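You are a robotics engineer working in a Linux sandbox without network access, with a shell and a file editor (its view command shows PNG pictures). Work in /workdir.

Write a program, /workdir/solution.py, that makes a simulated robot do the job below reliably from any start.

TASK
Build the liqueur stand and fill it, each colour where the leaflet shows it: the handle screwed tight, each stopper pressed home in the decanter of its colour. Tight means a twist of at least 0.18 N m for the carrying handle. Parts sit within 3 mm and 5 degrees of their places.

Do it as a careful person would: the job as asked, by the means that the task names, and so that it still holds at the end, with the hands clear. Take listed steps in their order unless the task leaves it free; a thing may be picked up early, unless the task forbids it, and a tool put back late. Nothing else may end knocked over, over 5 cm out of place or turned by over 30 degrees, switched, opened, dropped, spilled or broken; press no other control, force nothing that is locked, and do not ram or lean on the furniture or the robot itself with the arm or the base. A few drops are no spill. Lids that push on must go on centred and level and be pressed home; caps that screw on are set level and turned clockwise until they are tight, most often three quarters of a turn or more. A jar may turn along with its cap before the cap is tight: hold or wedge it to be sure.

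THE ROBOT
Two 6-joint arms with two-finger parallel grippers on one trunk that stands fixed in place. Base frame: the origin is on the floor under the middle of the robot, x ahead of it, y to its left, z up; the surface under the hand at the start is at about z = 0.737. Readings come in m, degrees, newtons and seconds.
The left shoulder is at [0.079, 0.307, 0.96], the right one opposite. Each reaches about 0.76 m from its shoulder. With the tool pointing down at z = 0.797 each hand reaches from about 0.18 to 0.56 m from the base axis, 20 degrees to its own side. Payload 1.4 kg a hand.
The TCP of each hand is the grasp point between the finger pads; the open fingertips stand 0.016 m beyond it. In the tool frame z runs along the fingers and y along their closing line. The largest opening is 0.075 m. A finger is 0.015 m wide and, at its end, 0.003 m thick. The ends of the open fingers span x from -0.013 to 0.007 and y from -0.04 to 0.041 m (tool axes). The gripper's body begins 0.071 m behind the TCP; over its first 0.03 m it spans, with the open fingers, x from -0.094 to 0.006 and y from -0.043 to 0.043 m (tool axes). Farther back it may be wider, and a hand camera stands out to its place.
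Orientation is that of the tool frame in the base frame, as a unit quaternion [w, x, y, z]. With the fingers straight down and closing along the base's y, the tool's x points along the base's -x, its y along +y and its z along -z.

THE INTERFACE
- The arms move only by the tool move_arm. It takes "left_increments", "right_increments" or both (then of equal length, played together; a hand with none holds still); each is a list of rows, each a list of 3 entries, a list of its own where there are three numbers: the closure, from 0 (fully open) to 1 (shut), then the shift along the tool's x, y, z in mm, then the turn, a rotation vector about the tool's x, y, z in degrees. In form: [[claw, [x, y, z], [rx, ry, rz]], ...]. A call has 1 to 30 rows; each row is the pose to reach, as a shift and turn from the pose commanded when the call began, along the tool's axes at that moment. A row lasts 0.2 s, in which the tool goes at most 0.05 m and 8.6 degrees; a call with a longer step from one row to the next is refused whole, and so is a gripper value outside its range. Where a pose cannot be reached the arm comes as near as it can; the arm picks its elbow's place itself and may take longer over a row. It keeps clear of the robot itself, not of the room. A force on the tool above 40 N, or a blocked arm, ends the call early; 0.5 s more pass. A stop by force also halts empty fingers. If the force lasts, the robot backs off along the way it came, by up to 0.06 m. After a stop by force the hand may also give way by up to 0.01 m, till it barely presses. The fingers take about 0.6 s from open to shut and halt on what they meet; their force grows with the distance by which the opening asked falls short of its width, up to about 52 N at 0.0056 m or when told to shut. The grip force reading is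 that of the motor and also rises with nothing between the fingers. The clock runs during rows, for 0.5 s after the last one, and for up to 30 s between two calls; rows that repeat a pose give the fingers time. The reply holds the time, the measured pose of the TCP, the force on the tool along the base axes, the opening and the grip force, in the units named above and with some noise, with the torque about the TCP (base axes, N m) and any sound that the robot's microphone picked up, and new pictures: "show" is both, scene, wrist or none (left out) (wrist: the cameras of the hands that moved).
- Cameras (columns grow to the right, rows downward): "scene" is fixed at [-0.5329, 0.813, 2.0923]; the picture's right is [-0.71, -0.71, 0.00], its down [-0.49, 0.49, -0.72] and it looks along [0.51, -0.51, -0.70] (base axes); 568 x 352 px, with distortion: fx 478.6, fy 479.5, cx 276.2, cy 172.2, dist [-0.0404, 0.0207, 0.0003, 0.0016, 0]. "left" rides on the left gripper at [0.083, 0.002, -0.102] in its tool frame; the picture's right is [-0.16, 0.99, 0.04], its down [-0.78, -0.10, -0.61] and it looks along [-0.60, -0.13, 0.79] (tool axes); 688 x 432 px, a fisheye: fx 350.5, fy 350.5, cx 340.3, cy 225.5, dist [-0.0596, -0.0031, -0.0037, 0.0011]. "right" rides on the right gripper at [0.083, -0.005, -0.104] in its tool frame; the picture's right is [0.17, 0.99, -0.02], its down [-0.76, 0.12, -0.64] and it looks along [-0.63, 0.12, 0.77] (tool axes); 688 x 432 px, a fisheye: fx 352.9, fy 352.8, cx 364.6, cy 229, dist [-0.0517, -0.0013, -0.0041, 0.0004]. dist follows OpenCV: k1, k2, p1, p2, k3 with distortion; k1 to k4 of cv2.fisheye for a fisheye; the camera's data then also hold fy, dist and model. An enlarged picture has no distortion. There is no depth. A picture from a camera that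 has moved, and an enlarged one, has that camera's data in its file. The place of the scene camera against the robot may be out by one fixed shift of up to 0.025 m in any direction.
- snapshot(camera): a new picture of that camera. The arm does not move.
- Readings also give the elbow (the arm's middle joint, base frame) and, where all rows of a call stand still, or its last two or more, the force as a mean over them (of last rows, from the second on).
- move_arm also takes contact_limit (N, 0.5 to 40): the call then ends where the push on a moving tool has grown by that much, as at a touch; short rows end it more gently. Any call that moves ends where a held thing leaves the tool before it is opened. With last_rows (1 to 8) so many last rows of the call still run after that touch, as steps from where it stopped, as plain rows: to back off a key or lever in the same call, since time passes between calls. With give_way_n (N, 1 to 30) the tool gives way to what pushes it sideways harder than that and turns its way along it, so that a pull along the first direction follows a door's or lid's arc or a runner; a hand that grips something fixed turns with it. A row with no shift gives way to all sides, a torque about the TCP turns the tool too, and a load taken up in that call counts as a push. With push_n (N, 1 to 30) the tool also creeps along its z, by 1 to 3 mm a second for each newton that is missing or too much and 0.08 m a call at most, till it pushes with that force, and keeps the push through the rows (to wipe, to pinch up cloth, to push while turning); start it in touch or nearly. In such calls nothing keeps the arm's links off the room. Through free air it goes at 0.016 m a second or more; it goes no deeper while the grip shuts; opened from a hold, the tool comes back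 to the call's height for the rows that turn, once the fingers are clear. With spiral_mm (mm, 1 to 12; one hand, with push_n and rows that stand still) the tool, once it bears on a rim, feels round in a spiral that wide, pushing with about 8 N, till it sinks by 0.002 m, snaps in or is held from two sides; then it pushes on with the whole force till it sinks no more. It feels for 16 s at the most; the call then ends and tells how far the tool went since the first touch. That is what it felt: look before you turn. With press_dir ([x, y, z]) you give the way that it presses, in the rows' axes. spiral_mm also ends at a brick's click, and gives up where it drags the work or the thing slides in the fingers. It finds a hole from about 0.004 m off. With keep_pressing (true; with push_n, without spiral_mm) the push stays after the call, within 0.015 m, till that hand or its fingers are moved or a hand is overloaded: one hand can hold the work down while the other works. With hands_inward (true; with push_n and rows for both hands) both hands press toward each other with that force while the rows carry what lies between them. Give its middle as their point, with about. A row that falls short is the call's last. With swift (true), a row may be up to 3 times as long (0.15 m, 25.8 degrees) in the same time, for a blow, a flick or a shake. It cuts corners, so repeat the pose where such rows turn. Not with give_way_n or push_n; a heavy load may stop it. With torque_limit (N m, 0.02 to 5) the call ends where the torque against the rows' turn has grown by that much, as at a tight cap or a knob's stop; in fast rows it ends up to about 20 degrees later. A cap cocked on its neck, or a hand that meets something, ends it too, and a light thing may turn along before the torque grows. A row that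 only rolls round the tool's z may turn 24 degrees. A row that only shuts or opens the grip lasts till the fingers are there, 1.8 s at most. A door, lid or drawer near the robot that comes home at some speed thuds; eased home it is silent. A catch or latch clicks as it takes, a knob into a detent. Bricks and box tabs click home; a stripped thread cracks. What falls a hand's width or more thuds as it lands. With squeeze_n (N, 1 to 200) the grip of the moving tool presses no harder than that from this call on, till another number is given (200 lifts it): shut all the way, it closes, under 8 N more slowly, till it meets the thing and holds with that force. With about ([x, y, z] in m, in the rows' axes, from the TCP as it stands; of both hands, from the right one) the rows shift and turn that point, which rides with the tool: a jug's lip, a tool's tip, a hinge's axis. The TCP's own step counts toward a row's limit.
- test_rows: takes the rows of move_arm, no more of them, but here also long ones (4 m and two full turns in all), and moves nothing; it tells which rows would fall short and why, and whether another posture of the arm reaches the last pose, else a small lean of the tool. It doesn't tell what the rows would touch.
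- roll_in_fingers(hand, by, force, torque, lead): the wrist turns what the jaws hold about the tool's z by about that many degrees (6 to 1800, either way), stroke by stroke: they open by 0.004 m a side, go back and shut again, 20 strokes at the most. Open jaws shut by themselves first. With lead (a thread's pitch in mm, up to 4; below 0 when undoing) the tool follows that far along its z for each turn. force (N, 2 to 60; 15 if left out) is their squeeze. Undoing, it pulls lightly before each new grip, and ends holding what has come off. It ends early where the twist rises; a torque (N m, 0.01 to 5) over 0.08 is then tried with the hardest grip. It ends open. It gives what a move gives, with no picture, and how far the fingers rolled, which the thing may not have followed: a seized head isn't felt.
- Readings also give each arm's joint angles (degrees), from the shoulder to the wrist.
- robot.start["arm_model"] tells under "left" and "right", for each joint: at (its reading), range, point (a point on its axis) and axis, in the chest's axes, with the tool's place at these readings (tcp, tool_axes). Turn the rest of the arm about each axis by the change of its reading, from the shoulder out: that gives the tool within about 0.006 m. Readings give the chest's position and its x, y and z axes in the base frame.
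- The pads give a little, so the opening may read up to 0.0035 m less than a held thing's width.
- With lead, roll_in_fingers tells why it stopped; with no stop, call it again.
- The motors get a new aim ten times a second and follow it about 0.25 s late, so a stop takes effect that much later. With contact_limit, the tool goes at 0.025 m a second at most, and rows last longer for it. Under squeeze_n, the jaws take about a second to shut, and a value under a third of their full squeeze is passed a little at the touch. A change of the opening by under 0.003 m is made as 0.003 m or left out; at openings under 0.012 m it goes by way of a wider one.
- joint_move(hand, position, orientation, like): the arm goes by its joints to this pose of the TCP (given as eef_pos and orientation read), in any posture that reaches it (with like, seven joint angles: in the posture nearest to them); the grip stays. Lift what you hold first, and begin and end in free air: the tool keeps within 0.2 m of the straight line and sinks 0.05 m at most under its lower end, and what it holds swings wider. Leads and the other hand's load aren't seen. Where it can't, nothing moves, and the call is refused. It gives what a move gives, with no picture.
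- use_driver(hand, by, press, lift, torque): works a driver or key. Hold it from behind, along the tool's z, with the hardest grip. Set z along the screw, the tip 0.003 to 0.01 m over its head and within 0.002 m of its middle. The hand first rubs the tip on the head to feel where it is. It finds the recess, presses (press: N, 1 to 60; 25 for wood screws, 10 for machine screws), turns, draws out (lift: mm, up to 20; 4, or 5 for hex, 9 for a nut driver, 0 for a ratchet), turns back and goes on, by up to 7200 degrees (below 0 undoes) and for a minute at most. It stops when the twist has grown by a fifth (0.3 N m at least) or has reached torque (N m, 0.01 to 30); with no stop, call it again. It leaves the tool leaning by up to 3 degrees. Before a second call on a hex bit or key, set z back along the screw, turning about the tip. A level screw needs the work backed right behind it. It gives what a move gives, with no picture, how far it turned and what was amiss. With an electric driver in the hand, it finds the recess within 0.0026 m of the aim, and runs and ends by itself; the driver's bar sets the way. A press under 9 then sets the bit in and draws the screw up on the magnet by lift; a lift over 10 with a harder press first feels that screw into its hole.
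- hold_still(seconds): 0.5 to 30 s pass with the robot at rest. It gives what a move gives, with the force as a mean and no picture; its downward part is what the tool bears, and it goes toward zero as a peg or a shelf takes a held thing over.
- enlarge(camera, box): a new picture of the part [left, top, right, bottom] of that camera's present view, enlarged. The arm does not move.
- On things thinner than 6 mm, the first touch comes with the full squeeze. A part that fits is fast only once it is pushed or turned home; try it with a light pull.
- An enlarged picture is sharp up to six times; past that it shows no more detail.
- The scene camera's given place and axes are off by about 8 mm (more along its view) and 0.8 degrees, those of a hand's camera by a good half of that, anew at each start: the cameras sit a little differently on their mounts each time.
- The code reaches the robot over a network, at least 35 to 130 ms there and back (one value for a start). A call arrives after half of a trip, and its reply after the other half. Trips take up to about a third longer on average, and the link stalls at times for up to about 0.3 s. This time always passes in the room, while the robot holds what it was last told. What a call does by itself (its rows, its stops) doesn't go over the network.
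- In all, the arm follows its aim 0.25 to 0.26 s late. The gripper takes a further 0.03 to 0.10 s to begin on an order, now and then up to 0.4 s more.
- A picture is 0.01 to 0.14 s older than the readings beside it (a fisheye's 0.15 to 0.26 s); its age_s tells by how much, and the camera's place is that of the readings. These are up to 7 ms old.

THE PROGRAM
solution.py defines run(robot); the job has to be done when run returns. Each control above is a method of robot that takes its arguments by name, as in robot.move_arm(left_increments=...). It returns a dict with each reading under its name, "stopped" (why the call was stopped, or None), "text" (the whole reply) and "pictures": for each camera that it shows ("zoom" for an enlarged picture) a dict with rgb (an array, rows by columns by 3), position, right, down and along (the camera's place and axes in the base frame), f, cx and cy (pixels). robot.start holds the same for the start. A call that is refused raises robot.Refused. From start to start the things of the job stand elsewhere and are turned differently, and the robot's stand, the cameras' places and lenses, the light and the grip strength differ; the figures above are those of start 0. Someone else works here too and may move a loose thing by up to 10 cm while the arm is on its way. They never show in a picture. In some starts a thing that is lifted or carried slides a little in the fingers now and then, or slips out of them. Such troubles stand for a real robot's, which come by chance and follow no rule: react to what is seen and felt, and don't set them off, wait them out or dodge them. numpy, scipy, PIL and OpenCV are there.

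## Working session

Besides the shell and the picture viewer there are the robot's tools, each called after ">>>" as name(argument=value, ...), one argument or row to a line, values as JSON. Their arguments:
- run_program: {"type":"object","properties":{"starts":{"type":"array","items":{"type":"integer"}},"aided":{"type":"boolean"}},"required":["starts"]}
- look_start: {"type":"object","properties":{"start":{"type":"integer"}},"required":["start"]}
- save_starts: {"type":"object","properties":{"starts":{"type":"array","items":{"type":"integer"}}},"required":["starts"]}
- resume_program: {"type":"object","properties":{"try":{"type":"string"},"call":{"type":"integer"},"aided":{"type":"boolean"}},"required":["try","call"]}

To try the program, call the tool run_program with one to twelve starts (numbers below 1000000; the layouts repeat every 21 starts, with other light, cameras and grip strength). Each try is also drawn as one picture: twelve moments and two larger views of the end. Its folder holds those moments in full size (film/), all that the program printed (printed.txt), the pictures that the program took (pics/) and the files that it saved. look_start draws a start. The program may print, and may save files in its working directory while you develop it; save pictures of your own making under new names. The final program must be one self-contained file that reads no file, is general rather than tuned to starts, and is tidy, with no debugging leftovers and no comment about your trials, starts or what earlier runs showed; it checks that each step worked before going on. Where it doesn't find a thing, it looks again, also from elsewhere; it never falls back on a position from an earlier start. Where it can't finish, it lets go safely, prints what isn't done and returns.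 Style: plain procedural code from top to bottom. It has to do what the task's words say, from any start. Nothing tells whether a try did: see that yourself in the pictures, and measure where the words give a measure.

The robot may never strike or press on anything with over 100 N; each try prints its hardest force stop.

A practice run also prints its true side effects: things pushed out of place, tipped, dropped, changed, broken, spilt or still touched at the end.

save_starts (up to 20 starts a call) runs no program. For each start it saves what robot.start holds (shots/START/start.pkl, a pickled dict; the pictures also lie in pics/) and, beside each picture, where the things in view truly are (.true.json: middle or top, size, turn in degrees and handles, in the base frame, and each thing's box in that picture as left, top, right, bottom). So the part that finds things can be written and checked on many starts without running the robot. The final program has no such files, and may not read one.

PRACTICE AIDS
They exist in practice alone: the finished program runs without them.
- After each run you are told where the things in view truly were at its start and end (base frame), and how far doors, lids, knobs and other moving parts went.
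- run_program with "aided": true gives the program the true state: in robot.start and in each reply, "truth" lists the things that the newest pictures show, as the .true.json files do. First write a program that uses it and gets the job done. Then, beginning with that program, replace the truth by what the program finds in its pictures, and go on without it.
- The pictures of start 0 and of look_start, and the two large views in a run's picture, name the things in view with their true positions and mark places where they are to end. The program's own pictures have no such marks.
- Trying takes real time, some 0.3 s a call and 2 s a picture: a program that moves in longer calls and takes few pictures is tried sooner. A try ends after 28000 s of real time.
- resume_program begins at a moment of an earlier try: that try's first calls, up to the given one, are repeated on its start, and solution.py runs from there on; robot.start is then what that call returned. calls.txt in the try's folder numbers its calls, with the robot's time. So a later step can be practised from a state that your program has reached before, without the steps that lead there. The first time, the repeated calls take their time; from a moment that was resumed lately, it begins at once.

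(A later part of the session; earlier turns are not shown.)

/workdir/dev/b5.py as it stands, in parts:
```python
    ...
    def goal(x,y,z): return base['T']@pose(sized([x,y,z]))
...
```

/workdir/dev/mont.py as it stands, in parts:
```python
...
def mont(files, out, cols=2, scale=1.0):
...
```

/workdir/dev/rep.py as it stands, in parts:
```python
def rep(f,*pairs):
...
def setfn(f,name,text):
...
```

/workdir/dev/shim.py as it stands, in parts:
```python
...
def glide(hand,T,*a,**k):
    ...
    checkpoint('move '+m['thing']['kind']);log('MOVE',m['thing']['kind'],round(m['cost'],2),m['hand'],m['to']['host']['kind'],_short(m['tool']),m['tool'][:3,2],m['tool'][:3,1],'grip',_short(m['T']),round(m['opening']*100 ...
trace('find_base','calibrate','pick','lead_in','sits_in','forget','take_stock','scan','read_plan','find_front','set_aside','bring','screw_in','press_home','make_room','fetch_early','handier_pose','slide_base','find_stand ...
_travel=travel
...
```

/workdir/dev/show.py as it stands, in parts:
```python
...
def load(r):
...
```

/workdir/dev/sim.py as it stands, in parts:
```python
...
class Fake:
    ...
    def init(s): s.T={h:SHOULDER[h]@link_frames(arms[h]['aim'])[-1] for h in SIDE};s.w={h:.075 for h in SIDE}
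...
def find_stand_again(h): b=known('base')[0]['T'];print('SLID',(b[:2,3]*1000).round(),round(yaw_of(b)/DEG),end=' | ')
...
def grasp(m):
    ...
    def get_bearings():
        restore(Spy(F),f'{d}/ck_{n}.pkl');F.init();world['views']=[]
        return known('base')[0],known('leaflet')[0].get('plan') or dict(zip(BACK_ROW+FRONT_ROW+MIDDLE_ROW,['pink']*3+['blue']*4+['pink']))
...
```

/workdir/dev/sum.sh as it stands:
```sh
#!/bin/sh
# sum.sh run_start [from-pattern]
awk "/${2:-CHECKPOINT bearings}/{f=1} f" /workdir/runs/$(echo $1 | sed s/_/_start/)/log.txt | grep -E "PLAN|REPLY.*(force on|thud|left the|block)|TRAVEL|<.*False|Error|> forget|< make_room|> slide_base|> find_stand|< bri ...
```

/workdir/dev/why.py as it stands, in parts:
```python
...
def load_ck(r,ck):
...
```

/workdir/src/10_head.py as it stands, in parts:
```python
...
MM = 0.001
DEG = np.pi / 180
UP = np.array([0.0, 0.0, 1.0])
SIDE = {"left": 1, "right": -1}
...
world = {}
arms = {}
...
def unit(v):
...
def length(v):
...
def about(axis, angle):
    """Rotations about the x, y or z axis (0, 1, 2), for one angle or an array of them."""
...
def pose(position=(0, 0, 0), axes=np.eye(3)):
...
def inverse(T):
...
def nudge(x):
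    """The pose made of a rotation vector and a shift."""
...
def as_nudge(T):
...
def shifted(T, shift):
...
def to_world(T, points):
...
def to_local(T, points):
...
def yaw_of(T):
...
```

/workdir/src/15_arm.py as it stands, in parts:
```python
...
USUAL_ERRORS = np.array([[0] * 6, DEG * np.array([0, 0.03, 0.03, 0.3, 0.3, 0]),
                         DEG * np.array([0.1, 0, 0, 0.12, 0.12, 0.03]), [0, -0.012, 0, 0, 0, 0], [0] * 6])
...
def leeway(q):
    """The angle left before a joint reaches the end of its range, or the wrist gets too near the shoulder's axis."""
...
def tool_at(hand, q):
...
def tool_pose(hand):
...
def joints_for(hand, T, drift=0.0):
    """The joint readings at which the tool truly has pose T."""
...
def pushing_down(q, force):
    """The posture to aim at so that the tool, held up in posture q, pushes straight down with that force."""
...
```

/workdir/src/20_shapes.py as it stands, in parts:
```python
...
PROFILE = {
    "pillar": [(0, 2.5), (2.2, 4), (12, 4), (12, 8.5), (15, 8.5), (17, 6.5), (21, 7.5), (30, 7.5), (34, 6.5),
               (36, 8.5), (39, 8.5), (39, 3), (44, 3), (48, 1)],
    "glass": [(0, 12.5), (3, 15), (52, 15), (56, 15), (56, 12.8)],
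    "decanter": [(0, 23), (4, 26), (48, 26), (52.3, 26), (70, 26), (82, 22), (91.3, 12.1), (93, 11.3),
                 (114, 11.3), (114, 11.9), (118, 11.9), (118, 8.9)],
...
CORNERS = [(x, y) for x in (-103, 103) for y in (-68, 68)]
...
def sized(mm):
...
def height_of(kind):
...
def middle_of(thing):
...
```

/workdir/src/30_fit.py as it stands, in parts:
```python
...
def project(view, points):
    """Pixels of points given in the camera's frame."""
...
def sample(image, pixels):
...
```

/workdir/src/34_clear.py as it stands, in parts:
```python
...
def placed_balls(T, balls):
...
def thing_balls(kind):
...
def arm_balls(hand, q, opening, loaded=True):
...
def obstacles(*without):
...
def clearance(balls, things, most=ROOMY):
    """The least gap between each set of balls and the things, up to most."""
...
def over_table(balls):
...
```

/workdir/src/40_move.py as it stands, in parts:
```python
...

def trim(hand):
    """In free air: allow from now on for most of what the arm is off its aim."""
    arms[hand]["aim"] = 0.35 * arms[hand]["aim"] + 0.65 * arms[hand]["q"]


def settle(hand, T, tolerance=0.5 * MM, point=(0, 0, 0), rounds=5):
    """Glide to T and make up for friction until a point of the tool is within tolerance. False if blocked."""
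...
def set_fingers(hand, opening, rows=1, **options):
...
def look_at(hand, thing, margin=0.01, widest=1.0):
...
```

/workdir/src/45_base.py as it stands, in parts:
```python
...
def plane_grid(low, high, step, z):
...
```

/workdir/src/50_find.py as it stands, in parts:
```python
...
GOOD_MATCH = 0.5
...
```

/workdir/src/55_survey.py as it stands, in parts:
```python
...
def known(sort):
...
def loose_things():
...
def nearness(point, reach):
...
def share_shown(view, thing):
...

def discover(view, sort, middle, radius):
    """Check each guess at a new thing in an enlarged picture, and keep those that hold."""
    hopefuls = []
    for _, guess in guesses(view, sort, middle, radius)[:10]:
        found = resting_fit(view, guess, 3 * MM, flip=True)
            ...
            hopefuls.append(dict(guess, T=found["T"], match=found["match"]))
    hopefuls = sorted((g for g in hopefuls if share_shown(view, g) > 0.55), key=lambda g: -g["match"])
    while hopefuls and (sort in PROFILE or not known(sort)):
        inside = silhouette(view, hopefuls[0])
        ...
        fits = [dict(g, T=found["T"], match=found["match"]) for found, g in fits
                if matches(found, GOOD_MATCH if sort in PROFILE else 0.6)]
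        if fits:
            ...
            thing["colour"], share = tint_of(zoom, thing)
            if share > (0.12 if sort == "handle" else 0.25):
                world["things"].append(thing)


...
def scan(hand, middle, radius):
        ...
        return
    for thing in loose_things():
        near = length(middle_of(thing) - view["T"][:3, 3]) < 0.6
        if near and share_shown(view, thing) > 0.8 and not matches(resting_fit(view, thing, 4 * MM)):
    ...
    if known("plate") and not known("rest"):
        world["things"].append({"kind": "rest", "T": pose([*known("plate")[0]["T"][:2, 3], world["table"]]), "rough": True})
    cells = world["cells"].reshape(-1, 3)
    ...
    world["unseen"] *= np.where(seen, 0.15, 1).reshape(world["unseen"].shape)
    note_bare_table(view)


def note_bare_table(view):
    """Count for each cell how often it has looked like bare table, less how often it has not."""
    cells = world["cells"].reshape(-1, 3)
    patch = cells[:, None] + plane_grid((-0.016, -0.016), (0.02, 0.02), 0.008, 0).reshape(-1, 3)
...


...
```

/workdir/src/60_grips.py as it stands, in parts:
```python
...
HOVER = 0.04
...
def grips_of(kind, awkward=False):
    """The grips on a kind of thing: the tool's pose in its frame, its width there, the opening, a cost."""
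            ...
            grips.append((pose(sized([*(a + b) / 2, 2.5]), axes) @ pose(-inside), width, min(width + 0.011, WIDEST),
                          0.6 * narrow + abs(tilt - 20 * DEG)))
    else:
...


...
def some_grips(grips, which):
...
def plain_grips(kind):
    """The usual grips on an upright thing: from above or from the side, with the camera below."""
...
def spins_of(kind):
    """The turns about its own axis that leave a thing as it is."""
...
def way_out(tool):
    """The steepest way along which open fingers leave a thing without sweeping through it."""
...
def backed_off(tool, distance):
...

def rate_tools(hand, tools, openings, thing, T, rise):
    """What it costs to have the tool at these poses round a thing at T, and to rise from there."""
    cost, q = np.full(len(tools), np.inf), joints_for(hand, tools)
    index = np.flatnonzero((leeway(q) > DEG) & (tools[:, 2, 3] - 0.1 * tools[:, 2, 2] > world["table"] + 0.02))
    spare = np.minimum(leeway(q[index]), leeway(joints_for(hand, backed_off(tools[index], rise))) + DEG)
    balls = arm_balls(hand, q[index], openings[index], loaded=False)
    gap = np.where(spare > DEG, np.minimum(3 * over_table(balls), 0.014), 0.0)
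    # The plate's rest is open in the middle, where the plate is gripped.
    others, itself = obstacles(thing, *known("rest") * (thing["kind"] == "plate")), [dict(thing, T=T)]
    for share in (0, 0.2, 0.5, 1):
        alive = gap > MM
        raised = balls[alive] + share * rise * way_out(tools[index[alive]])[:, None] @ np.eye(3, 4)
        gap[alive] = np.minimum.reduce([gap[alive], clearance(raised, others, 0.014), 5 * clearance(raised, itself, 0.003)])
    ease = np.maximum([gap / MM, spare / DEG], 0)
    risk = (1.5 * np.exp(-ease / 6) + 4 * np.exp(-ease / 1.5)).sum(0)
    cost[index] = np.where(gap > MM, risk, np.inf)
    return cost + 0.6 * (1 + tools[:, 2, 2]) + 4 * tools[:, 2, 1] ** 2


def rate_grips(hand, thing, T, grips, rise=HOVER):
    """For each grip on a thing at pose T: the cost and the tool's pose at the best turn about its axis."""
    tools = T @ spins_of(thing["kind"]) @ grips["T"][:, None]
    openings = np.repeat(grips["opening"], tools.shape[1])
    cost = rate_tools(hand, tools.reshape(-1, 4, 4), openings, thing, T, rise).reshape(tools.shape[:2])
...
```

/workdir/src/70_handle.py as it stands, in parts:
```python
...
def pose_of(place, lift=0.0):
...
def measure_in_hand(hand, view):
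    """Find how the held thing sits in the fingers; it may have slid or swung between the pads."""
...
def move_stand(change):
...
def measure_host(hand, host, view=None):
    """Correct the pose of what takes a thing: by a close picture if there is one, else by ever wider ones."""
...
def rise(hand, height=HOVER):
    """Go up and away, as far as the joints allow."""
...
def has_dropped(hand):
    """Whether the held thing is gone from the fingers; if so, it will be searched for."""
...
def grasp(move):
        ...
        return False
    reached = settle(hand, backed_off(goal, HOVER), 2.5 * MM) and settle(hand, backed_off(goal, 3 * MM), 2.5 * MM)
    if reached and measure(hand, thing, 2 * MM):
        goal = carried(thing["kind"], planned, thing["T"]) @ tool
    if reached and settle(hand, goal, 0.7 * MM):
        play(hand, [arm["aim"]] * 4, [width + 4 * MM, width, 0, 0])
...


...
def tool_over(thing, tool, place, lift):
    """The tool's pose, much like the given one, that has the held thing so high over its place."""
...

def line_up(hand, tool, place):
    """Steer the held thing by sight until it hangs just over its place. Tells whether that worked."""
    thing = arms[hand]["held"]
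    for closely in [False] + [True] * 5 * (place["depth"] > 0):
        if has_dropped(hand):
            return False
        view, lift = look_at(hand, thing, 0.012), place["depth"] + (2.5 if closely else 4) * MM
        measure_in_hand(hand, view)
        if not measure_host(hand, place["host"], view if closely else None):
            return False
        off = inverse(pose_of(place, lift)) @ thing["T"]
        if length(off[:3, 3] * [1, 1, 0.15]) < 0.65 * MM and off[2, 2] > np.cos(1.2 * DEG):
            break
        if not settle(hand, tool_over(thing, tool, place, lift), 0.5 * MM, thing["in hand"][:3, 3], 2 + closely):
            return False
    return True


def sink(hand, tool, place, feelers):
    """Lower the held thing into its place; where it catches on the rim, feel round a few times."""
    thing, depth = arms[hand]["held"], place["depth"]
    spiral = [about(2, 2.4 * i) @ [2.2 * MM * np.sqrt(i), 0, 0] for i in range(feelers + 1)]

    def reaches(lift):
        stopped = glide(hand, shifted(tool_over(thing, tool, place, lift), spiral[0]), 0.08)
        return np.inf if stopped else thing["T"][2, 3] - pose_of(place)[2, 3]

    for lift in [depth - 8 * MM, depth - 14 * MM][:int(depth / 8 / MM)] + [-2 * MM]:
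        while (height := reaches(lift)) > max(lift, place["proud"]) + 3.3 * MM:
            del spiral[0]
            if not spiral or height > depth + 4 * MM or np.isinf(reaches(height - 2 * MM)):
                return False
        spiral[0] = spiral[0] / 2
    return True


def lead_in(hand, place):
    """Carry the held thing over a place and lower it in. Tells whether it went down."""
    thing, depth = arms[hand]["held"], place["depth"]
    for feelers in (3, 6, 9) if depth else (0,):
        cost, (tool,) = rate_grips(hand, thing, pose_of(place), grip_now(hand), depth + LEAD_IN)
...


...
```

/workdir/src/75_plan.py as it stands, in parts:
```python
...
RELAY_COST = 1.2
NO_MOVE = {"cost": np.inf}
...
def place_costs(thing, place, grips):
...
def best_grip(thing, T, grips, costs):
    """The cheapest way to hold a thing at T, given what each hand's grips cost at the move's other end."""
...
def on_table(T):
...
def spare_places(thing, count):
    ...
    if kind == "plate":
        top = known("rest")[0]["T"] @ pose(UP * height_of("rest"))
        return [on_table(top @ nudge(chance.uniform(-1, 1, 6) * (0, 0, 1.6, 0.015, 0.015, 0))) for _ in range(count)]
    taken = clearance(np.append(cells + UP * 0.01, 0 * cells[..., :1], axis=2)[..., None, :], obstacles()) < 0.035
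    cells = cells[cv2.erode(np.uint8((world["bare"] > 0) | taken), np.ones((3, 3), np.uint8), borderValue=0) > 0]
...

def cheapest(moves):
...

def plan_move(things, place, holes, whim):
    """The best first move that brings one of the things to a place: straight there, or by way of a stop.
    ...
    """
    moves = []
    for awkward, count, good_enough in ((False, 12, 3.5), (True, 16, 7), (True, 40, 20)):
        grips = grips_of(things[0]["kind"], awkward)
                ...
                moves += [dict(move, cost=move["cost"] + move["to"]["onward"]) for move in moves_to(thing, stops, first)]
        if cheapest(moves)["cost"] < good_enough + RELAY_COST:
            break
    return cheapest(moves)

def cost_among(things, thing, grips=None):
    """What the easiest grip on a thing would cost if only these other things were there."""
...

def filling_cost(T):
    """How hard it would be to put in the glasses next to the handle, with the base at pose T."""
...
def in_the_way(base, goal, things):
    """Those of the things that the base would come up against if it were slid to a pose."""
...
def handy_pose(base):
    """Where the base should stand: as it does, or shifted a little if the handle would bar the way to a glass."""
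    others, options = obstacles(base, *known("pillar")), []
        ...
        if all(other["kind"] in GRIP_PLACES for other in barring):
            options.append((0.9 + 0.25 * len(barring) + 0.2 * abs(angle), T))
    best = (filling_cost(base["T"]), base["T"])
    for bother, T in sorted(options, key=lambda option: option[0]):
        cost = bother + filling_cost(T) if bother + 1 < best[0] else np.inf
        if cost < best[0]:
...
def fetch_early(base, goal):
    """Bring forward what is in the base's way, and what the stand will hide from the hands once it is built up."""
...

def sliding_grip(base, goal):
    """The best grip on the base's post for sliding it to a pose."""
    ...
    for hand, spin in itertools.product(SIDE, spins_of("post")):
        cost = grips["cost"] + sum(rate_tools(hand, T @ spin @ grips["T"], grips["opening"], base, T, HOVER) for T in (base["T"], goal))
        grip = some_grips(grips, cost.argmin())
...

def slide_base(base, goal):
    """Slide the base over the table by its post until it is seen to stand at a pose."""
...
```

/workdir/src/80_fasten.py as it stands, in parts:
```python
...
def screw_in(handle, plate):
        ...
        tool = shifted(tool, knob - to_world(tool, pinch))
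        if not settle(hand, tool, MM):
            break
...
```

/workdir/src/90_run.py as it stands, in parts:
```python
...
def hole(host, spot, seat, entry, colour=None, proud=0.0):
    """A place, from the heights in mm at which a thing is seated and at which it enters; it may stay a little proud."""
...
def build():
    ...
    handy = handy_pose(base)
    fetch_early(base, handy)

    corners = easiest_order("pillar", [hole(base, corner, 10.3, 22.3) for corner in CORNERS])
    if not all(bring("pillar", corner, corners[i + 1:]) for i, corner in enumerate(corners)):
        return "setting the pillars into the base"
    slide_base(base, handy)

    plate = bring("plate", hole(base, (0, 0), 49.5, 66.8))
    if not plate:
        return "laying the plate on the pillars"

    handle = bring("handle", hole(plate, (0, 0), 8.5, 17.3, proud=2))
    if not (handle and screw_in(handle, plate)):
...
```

```bash
cd /workdir/dev; cat > h4.py <<'E'
from why import *
import lib
load_ck('025_133',300)
G=grips_of('plate');wide=length(G['T'][:,:2,3])<.025;tilt=np.degrees(np.arccos(-G['T'][:,2,2]))
G=some_grips(G,wide);tilt=tilt[wide]
for h in SIDE: arms[h]['errors']=USUAL_ERRORS
for s in range(21):
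    T={t['name']:t for t in json.load(open(f'../shots/{s}/pics/000_scene.true.json'))['things']}
    P=lambda t,z:pose([*t['centre'][:2],world['table']+z],about(2,t['yaw']*DEG))
    base={'kind':'base','T':P(T['liqueur stand base'],0)};plate={'kind':'plate','T':P(T['gallery plate'],.0225)}
    world['things']=[base,plate,{'kind':'rest','T':P(T['gallery plate'],0)}]+[{'kind':'pillar','T':base['T']@pose(sized([*c,10.3]))} for c in CORNERS]
    place=hole(base,(0,0),49.5,66.8);there=place_costs(plate,place,G);m=best_grip(plate,plate['T'],G,there)
    f=lambda c:f'{c.min():.1f}@{tilt[c.argmin()]:.0f}'
    print(s,'direct',round(m['cost'],1),m.get('hand','-')[0],round(np.degrees(np.arccos(-m['T'][2,2]))) if 'T' in m else '','here',[f(rate_grips(h,plate,plate['T'],G)[0]+G['cost']) for h in SIDE],'there',[f(there[h]+G['cost']) for h in SIDE])
E
python3 h4.py
```

```text
0 direct 0.4 l 20 here ['0.2@20', 'inf@0'] there ['0.2@20', '0.2@20']
1 direct 0.8 l 32 here ['0.2@20', 'inf@0'] there ['0.5@32', 'inf@0']
2 direct inf -  here ['0.3@24', 'inf@0'] there ['inf@0', '0.2@20']
3 direct 1.0 l 40 here ['0.2@20', 'inf@0'] there ['0.7@40', '0.2@20']
4 direct 1.2 l 48 here ['0.8@44', 'inf@0'] there ['0.9@48', '0.5@32']
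5 direct 0.4 l 20 here ['0.2@20', 'inf@0'] there ['0.2@20', '1.0@52']
6 direct 0.8 l 36 here ['0.2@20', 'inf@0'] there ['0.6@36', '0.2@20']
7 direct inf -  here ['0.2@20', 'inf@0'] there ['inf@0', '0.2@20']
8 direct 0.9 l 36 here ['0.4@28', 'inf@0'] there ['0.6@36', '0.2@20']
9 direct 0.9 l 36 here ['0.5@32', 'inf@0'] there ['0.6@36', '0.2@20']
10 direct inf -  here ['0.8@44', 'inf@0'] there ['1.6@60', '0.2@20']
11 direct 1.6 l 52 here ['1.2@52', 'inf@0'] there ['0.2@20', 'inf@0']
12 direct 0.6 l 24 here ['0.4@24', 'inf@0'] there ['0.2@20', '0.5@32']
13 direct 0.4 l 20 here ['0.2@20', 'inf@0'] there ['0.2@20', '0.2@20']
14 direct inf -  here ['0.6@36', 'inf@0'] there ['inf@0', '0.3@20']
15 direct 1.1 l 44 here ['0.3@24', 'inf@0'] there ['0.8@44', '0.2@20']
16 direct 1.1 l 44 here ['0.2@20', 'inf@0'] there ['0.8@44', '0.2@20']
17 direct 1.1 l 44 here ['0.7@40', 'inf@0'] there ['0.8@44', '1.4@60']
18 direct 0.6 l 28 here ['0.2@20', 'inf@0'] there ['0.4@28', '0.2@20']
19 direct 1.6 r 52 here ['0.2@20', '1.1@52'] there ['inf@0', '0.4@24']
20 direct 1.4 l 48 here ['0.2@20', 'inf@0'] there ['1.1@52', '0.2@20']
```

```bash
cd /workdir/dev; cat > h5.py <<'E'
from lib import *
from show import load
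ims=[]
for r in ('025_126','025_127','025_128','025_139','025_143','025_137','024_108','024_113'):
    views,fits=load(r);P=None;best=None
    for v in views:
        pl=[t for t in v['things'] if t['kind']=='plate']
        if not pl: continue
        if P is None: P=pl[0]['T']
        if pl[0].get('mounted'):
            im=None;g=plane_grid((-.14,-.11),(.14,.11),.001,0)*v['scale'];loc=to_local(v['T'],to_world(P,g));px=project(v,loc)
            ok=((px>0)&(px<2*v['centre'])).all(-1)&(loc[...,2]>0);sc=ok.mean()*unit(v['T'][:3,3]-P[:3,3])[2]**.5
            if best is None or sc>best[0]: best=(sc,v,px)
    im=sample(cv2.imread(best[1]['file']),best[2]).copy()
    for x in range(-120,121,20):
        for y in range(-100,101,20): im[140+x,110+y]=(0,0,255)
    cv2.circle(im,(110,140),2,(0,0,255));ims.append(im)
mont(ims,'../v/a.png',4,1.3)
E
python3 h5.py
```

```text
(no output)
```

View /workdir/v/a.png

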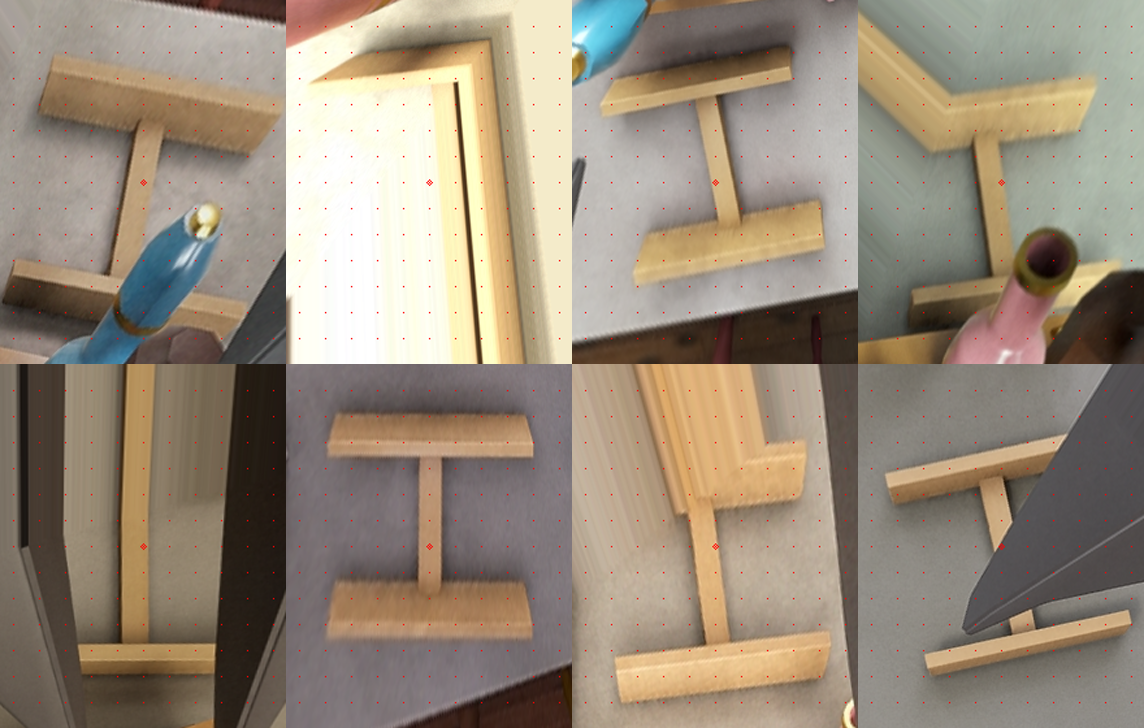

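```bash
cd /workdir/dev; cat > /tmp/e.py <<'E'
from rep import *
rep('75_plan.py','''        top = known("rest")[0]["T"] @ pose(UP * height_of("rest"))
        return [on_table(top @ nudge(chance.uniform(-1, 1, 6) * (0, 0, 1.6, 0.015, 0.015, 0))) for _ in range(count)]
''','''        steps = chance.uniform(-1, 1, (12 * count, 6)) * (0, 0, 1.6, 0.016, 0.045, 0)
        steps[:, 3] *= np.cos(steps[:, 2])
        poses = shifted(known("rest")[0]["T"] @ nudge(steps), UP * height_of("rest"))
        room = clearance(placed_balls(poses, thing_balls(kind)), obstacles(thing, *known("rest")))
        return [on_table(T) for T in poses[room > 4 * MM]]
''')
rep('55_survey.py','''        world["things"].append({"kind": "rest", "T": pose([*known("plate")[0]["T"][:2, 3], world["table"]]), "rough": True})''',
'''        T = known("plate")[0]["T"]
        world["things"].append({"kind": "rest", "T": pose([*T[:2, 3], world["table"]], about(2, yaw_of(T))), "rough": True})''')
E
PYTHONPATH=.:$PYTHONPATH python3 /tmp/e.py; cat > h4.py <<'E'
from why import *
import lib
load_ck('025_133',300)
G=grips_of('plate');wide=length(G['T'][:,:2,3])<.025
G=some_grips(G,wide);lib.grips_of=lambda *a,**k:dict(G,cost=G['cost'].copy())
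for h in SIDE: arms[h]['errors']=USUAL_ERRORS
for s in (2,7,10,14,19):
    L=json.load(open(f'../shots/{s}/pics/000_scene.true.json'))['things'];T={t['name']:t for t in L}
    P=lambda t,z:pose([*t['centre'][:2],world['table']+z],about(2,t['yaw']*DEG));world['scale']=T['liqueur stand base']['size'][0]/.244
    base={'kind':'base','T':P(T['liqueur stand base'],0)};plate={'kind':'plate','T':P(T['gallery plate'],.0225)}
    world['things']=[base,plate,{'kind':'rest','T':P(T['gallery plate'],0)}]+[{'kind':'pillar','T':base['T']@pose(sized([*c,10.3]))} for c in CORNERS]+[{'kind':t['name'][8:],'T':P(t,0)} for t in L if 'opaline' in t['name']]
    place=hole(base,(0,0),49.5,66.8);t=time.time();m=plan_move([plate],place,[],0)
    tilt=lambda m:round(np.degrees(np.arccos(-m['T'][2,2])))
    if 'to' in m and m['to'] is not place:
        m2=best_grip(plate,pose_of(m['to']),G,place_costs(plate,place,G))
        print(s,round(m['cost'],1),m['hand'],tilt(m),as_nudge(inverse(plate['T'])@pose_of(m['to']))[2:5],m2['hand'],round(m2['cost'],1),tilt(m2),round(time.time()-t))
    else: print(s,m['cost'])
E
python3 h4.py
```

```text
2 2.7 left 24 [ 1.025 -0.008 -0.04 ] right 1.0 40 1
7 2.7 left 20 [ 0.265 -0.012  0.037] right 1.1 44 0
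10 inf
14 3.6 left 36 [ 0.637  0.009 -0.043] right 1.6 52 0
19 2.6 left 20 [ 0.495 -0.007 -0.042] right 1.0 40 0
```

```bash
cd /workdir/dev; cat > /tmp/e.py <<'E'
from rep import *
setfn('40_move.py','trim','''def trim(hand):
    """In free air: allow from now on for what the arm hangs off its aim. The first millimetres are mere friction."""
    arm = arms[hand]
    off = length((tool_pose(hand) - tool_at(hand, arm["aim"]))[:3, 3])
    arm["aim"] = arm["aim"] + (arm["q"] - arm["aim"]) * np.interp(off, [1.5 * MM, 6 * MM], [0.2, 0.8])
''')
setfn('40_move.py','settle','''def settle(hand, T, tolerance=1.5 * MM):
    """Glide to T, a few times if the tool comes to rest off it. False if it is blocked."""
    for _ in range(3):
        trim(hand)
        if glide(hand, T):
            return False
        off = length((tool_pose(hand) - T)[:3, 3])
        if off < tolerance:
            break
    return off < 6 * MM
''')
rep('70_handle.py','settle(hand, goal, 0.7 * MM)','settle(hand, goal)',
'settle(hand, backed_off(goal, HOVER), 2.5 * MM) and settle(hand, backed_off(goal, 3 * MM), 2.5 * MM)','all(settle(hand, backed_off(goal, height), 3 * MM) for height in (HOVER, 4 * MM))')
rep('80_fasten.py','settle(hand, tool, MM)','settle(hand, tool)')
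setfn('70_handle.py','line_up','''def line_up(hand, tool, place):
    """Steer the held thing by sight until it hangs just over its place. Tells whether that worked."""
    thing, aim = arms[hand]["held"], tool
    for closely in [False] + [True] * 3 * (place["depth"] > 0):
        if has_dropped(hand):
            return False
        view = look_at(hand, thing, 0.012)
        measure_in_hand(hand, view)
        if not measure_host(hand, place["host"], view if closely else None):
            return False
        before, aim = aim, tool_over(thing, tool, place, place["depth"] + 3.5 * MM)
        if closely and length(((aim - before) @ thing["in hand"])[:3, 3]) < 1.2 * MM:
            break
        if not settle(hand, aim, 2.2 * MM):
            return False
    return True
''')
setfn('70_handle.py','sink','''def sink(hand, tool, place, feelers):
    """Lower the held thing into its place; where it catches on the rim, feel round a few times.

    Pressed on the rim, the wrist yields and the thing slides on outward, so each try starts a little short.
    """
    thing, depth, q = arms[hand]["held"], place["depth"], arms[hand]["q"]
    short = (tool_at(hand, pushing_down(q, 1.0)) - tool_at(hand, q))[:3, 3] * [1, 1, 0]
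    offsets = [0.2 * short] + [short + about(2, 2.4 * i + feelers) @ [1.8 * MM * np.sqrt(i), 0, 0] for i in range(feelers)]

    def reaches(lift):
        stopped = glide(hand, shifted(tool_over(thing, tool, place, lift), offsets[0]), 0.08)
        return np.inf if stopped else thing["T"][2, 3] - pose_of(place)[2, 3]

    for lift in [depth - 8 * MM, depth - 14 * MM][:int(depth / 8 / MM)] + [-2 * MM]:
        while (height := reaches(lift)) > max(lift, place["proud"]) + 3.3 * MM:
            del offsets[0]
            if not offsets or height > depth + 4 * MM or np.isinf(reaches(height + 1.5 * MM)):
                return False
        offsets[0] = offsets[0] / 2
    return True
''')
rep('70_handle.py','(3, 6, 9) if depth','(4, 8, 12) if depth')
setfn('60_grips.py','rate_tools','''def rate_tools(hand, tools, openings, thing, T, rise):
    """What it costs to have the tool at these poses round a thing at T, and to rise from there.

    Once the thing is held, the margins that its move was planned with may be used up.
    """
    held = "in hand" in thing
    least_gap, least_angle = (-2 * MM, 0.0) if held else (MM, DEG)
    cost, q = np.full(len(tools), np.inf), joints_for(hand, tools)
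    index = np.flatnonzero((leeway(q) > least_angle) & (tools[:, 2, 3] - 0.1 * tools[:, 2, 2] > world["table"] + 0.02))
    spare = np.minimum(leeway(q[index]), leeway(joints_for(hand, backed_off(tools[index], rise))) + least_angle)
    balls = arm_balls(hand, q[index], openings[index], loaded=False)
    gap = np.where(spare > least_angle, np.minimum(over_table(balls) * (1 if held else 3), 0.014), -1.0)
    # The plate's rest is open in the middle, where the plate is gripped.
    others, itself = obstacles(thing, *known("rest") * (thing["kind"] == "plate")), [] if held else [dict(thing, T=T)]
    for share in (0, 0.2, 0.5, 1):
        alive = gap > least_gap
        raised = balls[alive] + share * rise * way_out(tools[index[alive]])[:, None] @ np.eye(3, 4)
        gap[alive] = np.minimum.reduce([gap[alive], clearance(raised, others, 0.014), 5 * clearance(raised, itself, 0.003)])
    ease = np.maximum([gap / MM, spare / DEG], -2)
    risk = (1.5 * np.exp(-ease / 6) + 4 * np.exp(-ease / 1.5)).sum(0)
    cost[index] = np.where(gap > least_gap, risk, np.inf)
    return cost + 0.6 * (1 + tools[:, 2, 2]) + 4 * tools[:, 2, 1] ** 2
''')
rep('60_grips.py','0.6 * narrow + abs(tilt - 20 * DEG)','4 * narrow + abs(tilt - 20 * DEG)')
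setfn('75_plan.py','filling_cost','''def working_cost(base, T):
    """How hard it would be to lay the plate and to put in the glasses next to the handle, with the base at pose T."""
    parts = [{"kind": kind, "T": shifted(T, (0.008, 0, 0)) @ pose(sized([0, y, z]))}
             for kind, y, z in (("plate", 0, 49.5), ("handle", 0, 54.5), ("glass", 56, 22.3), ("glass", -56, 22.3))]
    filling = max(cost_among(parts, glass, plain_grips("glass")) for glass in parts[2:])
    # Until the plate gives a hold for it, the base can be shifted but hardly turned.
    plate, grips = known("plate")[0], grips_of("plate")
    place = on_table(pose(T[:3, 3] + UP * 0.08, base["T"][:3, :3]))
    return filling + min(best_grip(plate, plate["T"], grips, place_costs(plate, place, grips))["cost"], 2.5)
''')
rep('75_plan.py','best = (filling_cost(base["T"]), base["T"])','best = (working_cost(base, base["T"]), base["T"])',
'bother + filling_cost(T) if bother + 1 < best[0]','bother + working_cost(base, T) if bother + 1.8 < best[0]',
'(0.9 + 0.25 * len(barring) + 0.2 * abs(angle), T)','(1.2 + 0.2 * len(barring) + 0.1 * abs(angle), T)',
'if the handle would bar the way to a glass."""','if that makes the work much easier."""')
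setfn('75_plan.py','sliding_grip','''def sliding_grip(part, change):
    """The best grip on the base's post or on the plate for sliding the stand by a change of pose."""
    kind = "post" if part["kind"] == "base" else "plate"
    grips, ways = plain_grips(kind), list(itertools.product(SIDE, spins_of(kind)))
    cost = grips["cost"]
    for step in (change, inverse(change)):
        move_stand(step)
        cost = cost + [rate_tools(hand, part["T"] @ spin @ grips["T"], grips["opening"], part, part["T"], HOVER) for hand, spin in ways]
    way, i = np.unravel_index(cost.argmin(), cost.shape)
    return dict(some_grips(grips, i), cost=cost[way, i], hand=ways[way][0], thing=part, tool=part["T"] @ ways[way][1] @ grips["T"][i])
''')
setfn('75_plan.py','slide_base','''def slide_stand(part, goal):
    """Slide the stand over the table by the base or the plate, if the way is clear, until it is seen at its goal."""
    base = known("base")[0]
    for _ in range(2):
        left = as_nudge(inverse(base["T"]) @ goal)
        if length(left[3:]) < 0.012 and (part is base or abs(left[2]) < 3 * DEG):
            break
        end = pose(goal[:3, 3], base["T"][:3, :3]) if part is base else goal
        blocked = in_the_way(base, end, [thing for thing in obstacles() if not thing.get("mounted")])
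        move = NO_MOVE if blocked else sliding_grip(part, end @ inverse(base["T"]))
        if np.isfinite(move["cost"]) and grasp(move):
            hand, before = move["hand"], tool_pose(move["hand"])
            glide(hand, shifted(end, UP * (base["T"] - end)[2, 3]) @ inverse(base["T"]) @ before, 0.12)
            move_stand(tool_pose(hand) @ inverse(before))
            set_fingers(hand, move["opening"], 2)
            rise(hand)
            find_stand_again(hand)
''')
rep('90_run.py','''    slide_base(base, handy)
''','''    slide_stand(base, handy)
''','''    fetch_early(base, handy)
''','''    fetch_early(base, handy)
    slide_stand(base, handy)
''','''        return "laying the plate on the pillars"
''','''        return "laying the plate on the pillars"
    slide_stand(plate, handy)
''')
rep('75_plan.py','''def plan_move(''','''def later_costs(things, holes):
    """For each of the things, how much harder it gets to fill the holes with the others once that one is used."""
    if not 0 < len(holes) < len(things):
        return np.zeros(len(things))
    grips = grips_of(things[0]["kind"])
    costs = [[min(best_grip(thing, thing["T"], grips, there)["cost"], 6) for thing in things]
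             for there in (place_costs(things[0], place, grips) for place in holes)]
    totals = {order: sum(row[i] for row, i in zip(costs, order)) for order in itertools.permutations(range(len(things)), len(holes))}
    without = np.array([min(total for order, total in totals.items() if i not in order) for i in range(len(things))])
    return without - without.min()


def plan_move(''',
'''    moves = []
    for awkward''','''    moves, later = [], dict(zip(map(id, things), later_costs(things, holes)))
    for awkward''',
'''        if cheapest(moves)["cost"] < good_enough + RELAY_COST:
            break
    return cheapest(moves)''','''        if cheapest(moves)["cost"] < good_enough + RELAY_COST:
            break
    return min(moves, key=lambda move: move["cost"] + later.get(id(move.get("thing")), 0))''')
rep('55_survey.py','''    hopefuls = sorted((g for g in hopefuls if share_shown(view, g) > 0.55), key=lambda g: -g["match"])''',
'''    hopefuls = [g for g in hopefuls if share_shown(view, g) > (0.8 if sort == "rack" else 0.55) and is_over_table(g)]
    hopefuls.sort(key=lambda g: -g["match"])''',
'GOOD_MATCH if sort in PROFILE else 0.6)]','0.6 if sort == "plate" else GOOD_MATCH)]',
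'share > (0.12 if sort == "handle" else 0.25)','share > {"handle": 0.12, "rack": 0.6}.get(sort, 0.25)',
'def discover(view','''def is_over_table(thing):
    return (world["bare"][nearness(middle_of(thing), 0.17) > 0.37] > 0).sum() > 5


def discover(view''',
'''    note_bare_table(view)


def note''','''

def note''',
'''        return
    for thing in loose_things():''','''        return
    note_bare_table(view)
    for thing in loose_things():''')
rep('/workdir/dev/shim.py',"'handier_pose','slide_base',","'handy_pose','sink',")
rep('/workdir/dev/sum.sh',"|> slide_base","","<.*False","< [a-rt-z].*False|< sits_in False")
E
PYTHONPATH=.:$PYTHONPATH python3 /tmp/e.py; ./mk.sh dev/x7.py; python3 - <<'E'
from rep import *
rep('/workdir/dev/sim.py',"F.init();world['views']=[]","F.init();world['views']=[];known('rest')[0]['T'][:3,:3]=about(2,yaw_of(known('plate')[0]['T']))")
E
(OMP_NUM_THREADS=1 timeout 550 python3 sim.py 025_143 025_133 025_130 > /tmp/s1.txt 2>&1 &  OMP_NUM_THREADS=1 timeout 550 python3 sim.py 025_128 024_109  > /tmp/s2.txt 2>&1; wait); cat /tmp/s1.txt /tmp/s2.txt | tail -20
```

```text
2388 solution.py
025_143 pil 1.7 | pil 1.7 | pil 1.2 | pil 1.2 | SLID [601.  28.] -97 | pla 1.0 | SLID [601.  28.] -73 | han 1.6 | gla 3.6 | gla 2.1 | gla 1.4 | gla 1.3 | gla 1.2 | gla 1.3 | dec 0.8 | dec 1.0 | sto 3.6 | sto 2.2 | The stand is built and filled.
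clock 710 cpu 14 /tmp/sim7332
025_133 pil 1.6 | pil 1.1 | pil 1.0 | pil 0.8 | pla>t 2.8 | pla 1.3 | han 0.9 | gla 2.0 | gla 1.5 |   LIMIT -0.7 ['build', '<genexpr>', 'bring', 'carry_out', 'carry_out', 'carry_out', 'pick', 'grasp', 'grasp', 'travel', 'travel', '<genexpr>']
gla 1.0 | gla 0.9 | gla 1.3 | gla 1.5 | dec 0.9 | dec 0.5 | sto 1.4 | sto 1.4 | The stand is built and filled.
clock 691 cpu 20 /tmp/sim7332
025_130 pil 1.5 | pil 1.4 | pil 1.6 | pil 1.3 | SLID [559. -27.] -92 | pla 1.1 | SLID [559. -28.] -116 | han>t 7.0 | han 1.0 | gla 1.2 | gla 1.3 | gla 4.1 | gla 1.5 | gla 1.7 | gla 1.3 | dec 1.2 | dec 0.5 | sto 2.4 | sto 2.2 | The stand is built and filled.
clock 750 cpu 21 /tmp/sim7332
025_128 pil 1.3 | pil 1.1 | pil 1.1 | pil 1.0 | pla>t 2.8 | pla 1.1 | han 1.0 | gla 0.8 | gla 0.9 | gla 1.1 | gla 1.2 | gla 1.0 | gla 1.0 | dec 0.7 | dec 0.5 | sto 1.3 | sto 2.2 | The stand is built and filled.
clock 677 cpu 21 /tmp/sim7331
024_109 pil 1.5 | pil 1.4 | pil 1.0 | pil 1.2 | SLID [559. -25.] -92 | pla 1.2 | SLID [559. -26.] -116 | han>t 7.0 | han 1.0 |   LIMIT -2.7 ['build', 'screw_in', 'travel', 'travel', '<genexpr>']
gla 1.2 | gla 1.2 | gla 3.2 | gla 1.5 | gla 1.6 | gla 1.5 | dec 1.2 | dec 0.5 | sto 2.4 | sto 2.1 | The stand is built and filled.
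clock 740 cpu 19 /tmp/sim7331
```

```bash
cd /workdir; ls; wc -l src/*.py; cat dev/x7.py; cat dev/mk.sh; cat dev/sum.sh; ls runs | tail -12
```

```text
__pycache__
dev
pics
runs
shots
solution.py
src
start0
v
   119 src/10_head.py
   102 src/15_arm.py
   230 src/20_shapes.py
   158 src/30_fit.py
    58 src/32_calibrate.py
   128 src/34_clear.py
   165 src/40_move.py
   130 src/45_base.py
   181 src/50_find.py
   190 src/55_survey.py
   126 src/60_grips.py
   222 src/70_handle.py
   273 src/75_plan.py
   123 src/80_fasten.py
    75 src/90_run.py
  2280 total
_swing,_gap=swing,handle_gap
def swing(h,*a,**k):
    r=_swing(h,*a,**k);log('  swing',round(np.degrees(a[2][-1])),arms[h]['force'],arms[h]['torque'],arms[h]['width']);return r
def handle_gap(h,H,p):
    DEV['fitlog']=0;r=_gap(h,H,p);DEV['fitlog']=1;log('  gap',r and round(r*1000,2),_short(p['T']),round(np.degrees(yaw_of(p['T'])),1));return r

_gb,_play=get_bearings,play
def play(h,*a,**k):
    r=_play(h,*a,**k);A=arms[h]
    if sys._getframe(1).f_code.co_name=='push_down': log('  push',tool_pose(h)[:3,3]*1000,np.degrees(A['q']-A['aim']).round(1),A['force'],A['torque'])
    return r
def get_bearings():
    DEV['fitlog']=0;base,plan=_gb();inventory();log(plan);checkpoint('bearings');DEV['fitlog']=1
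    return base,plan
def main(robot):
    _run(robot);checkpoint('end')
    r=robot.snapshot(camera='scene');pickle.dump((robot.start.get('truth'),r.get('truth')),open('truth.pkl','wb'))
#!/bin/sh
cd /workdir; cat src/*.py dev/shim.py "$@" > solution.py; python3 -m py_compile solution.py && wc -l solution.py
#!/bin/sh
# sum.sh run_start [from-pattern]
awk "/${2:-CHECKPOINT bearings}/{f=1} f" /workdir/runs/$(echo $1 | sed s/_/_start/)/log.txt | grep -E "PLAN|REPLY.*(force on|thud|left the|block)|TRAVEL|< [a-rt-z].*False|< sits_in False|Error|> forget|< make_room|> find_stand|< bring None" | sed -E 's/^\[ *([0-9]+) [^]]*\] */\1 /; s/ cpu.*//; s/  +/ /g; s/([0-9])\.[0-9]+/\1/3g' | cut -c1-130 | uniq
024_start118
024_start121
025_start126
025_start127
025_start128
025_start130
025_start133
025_start137
025_start139
025_start143
026_start126
026_start143
```

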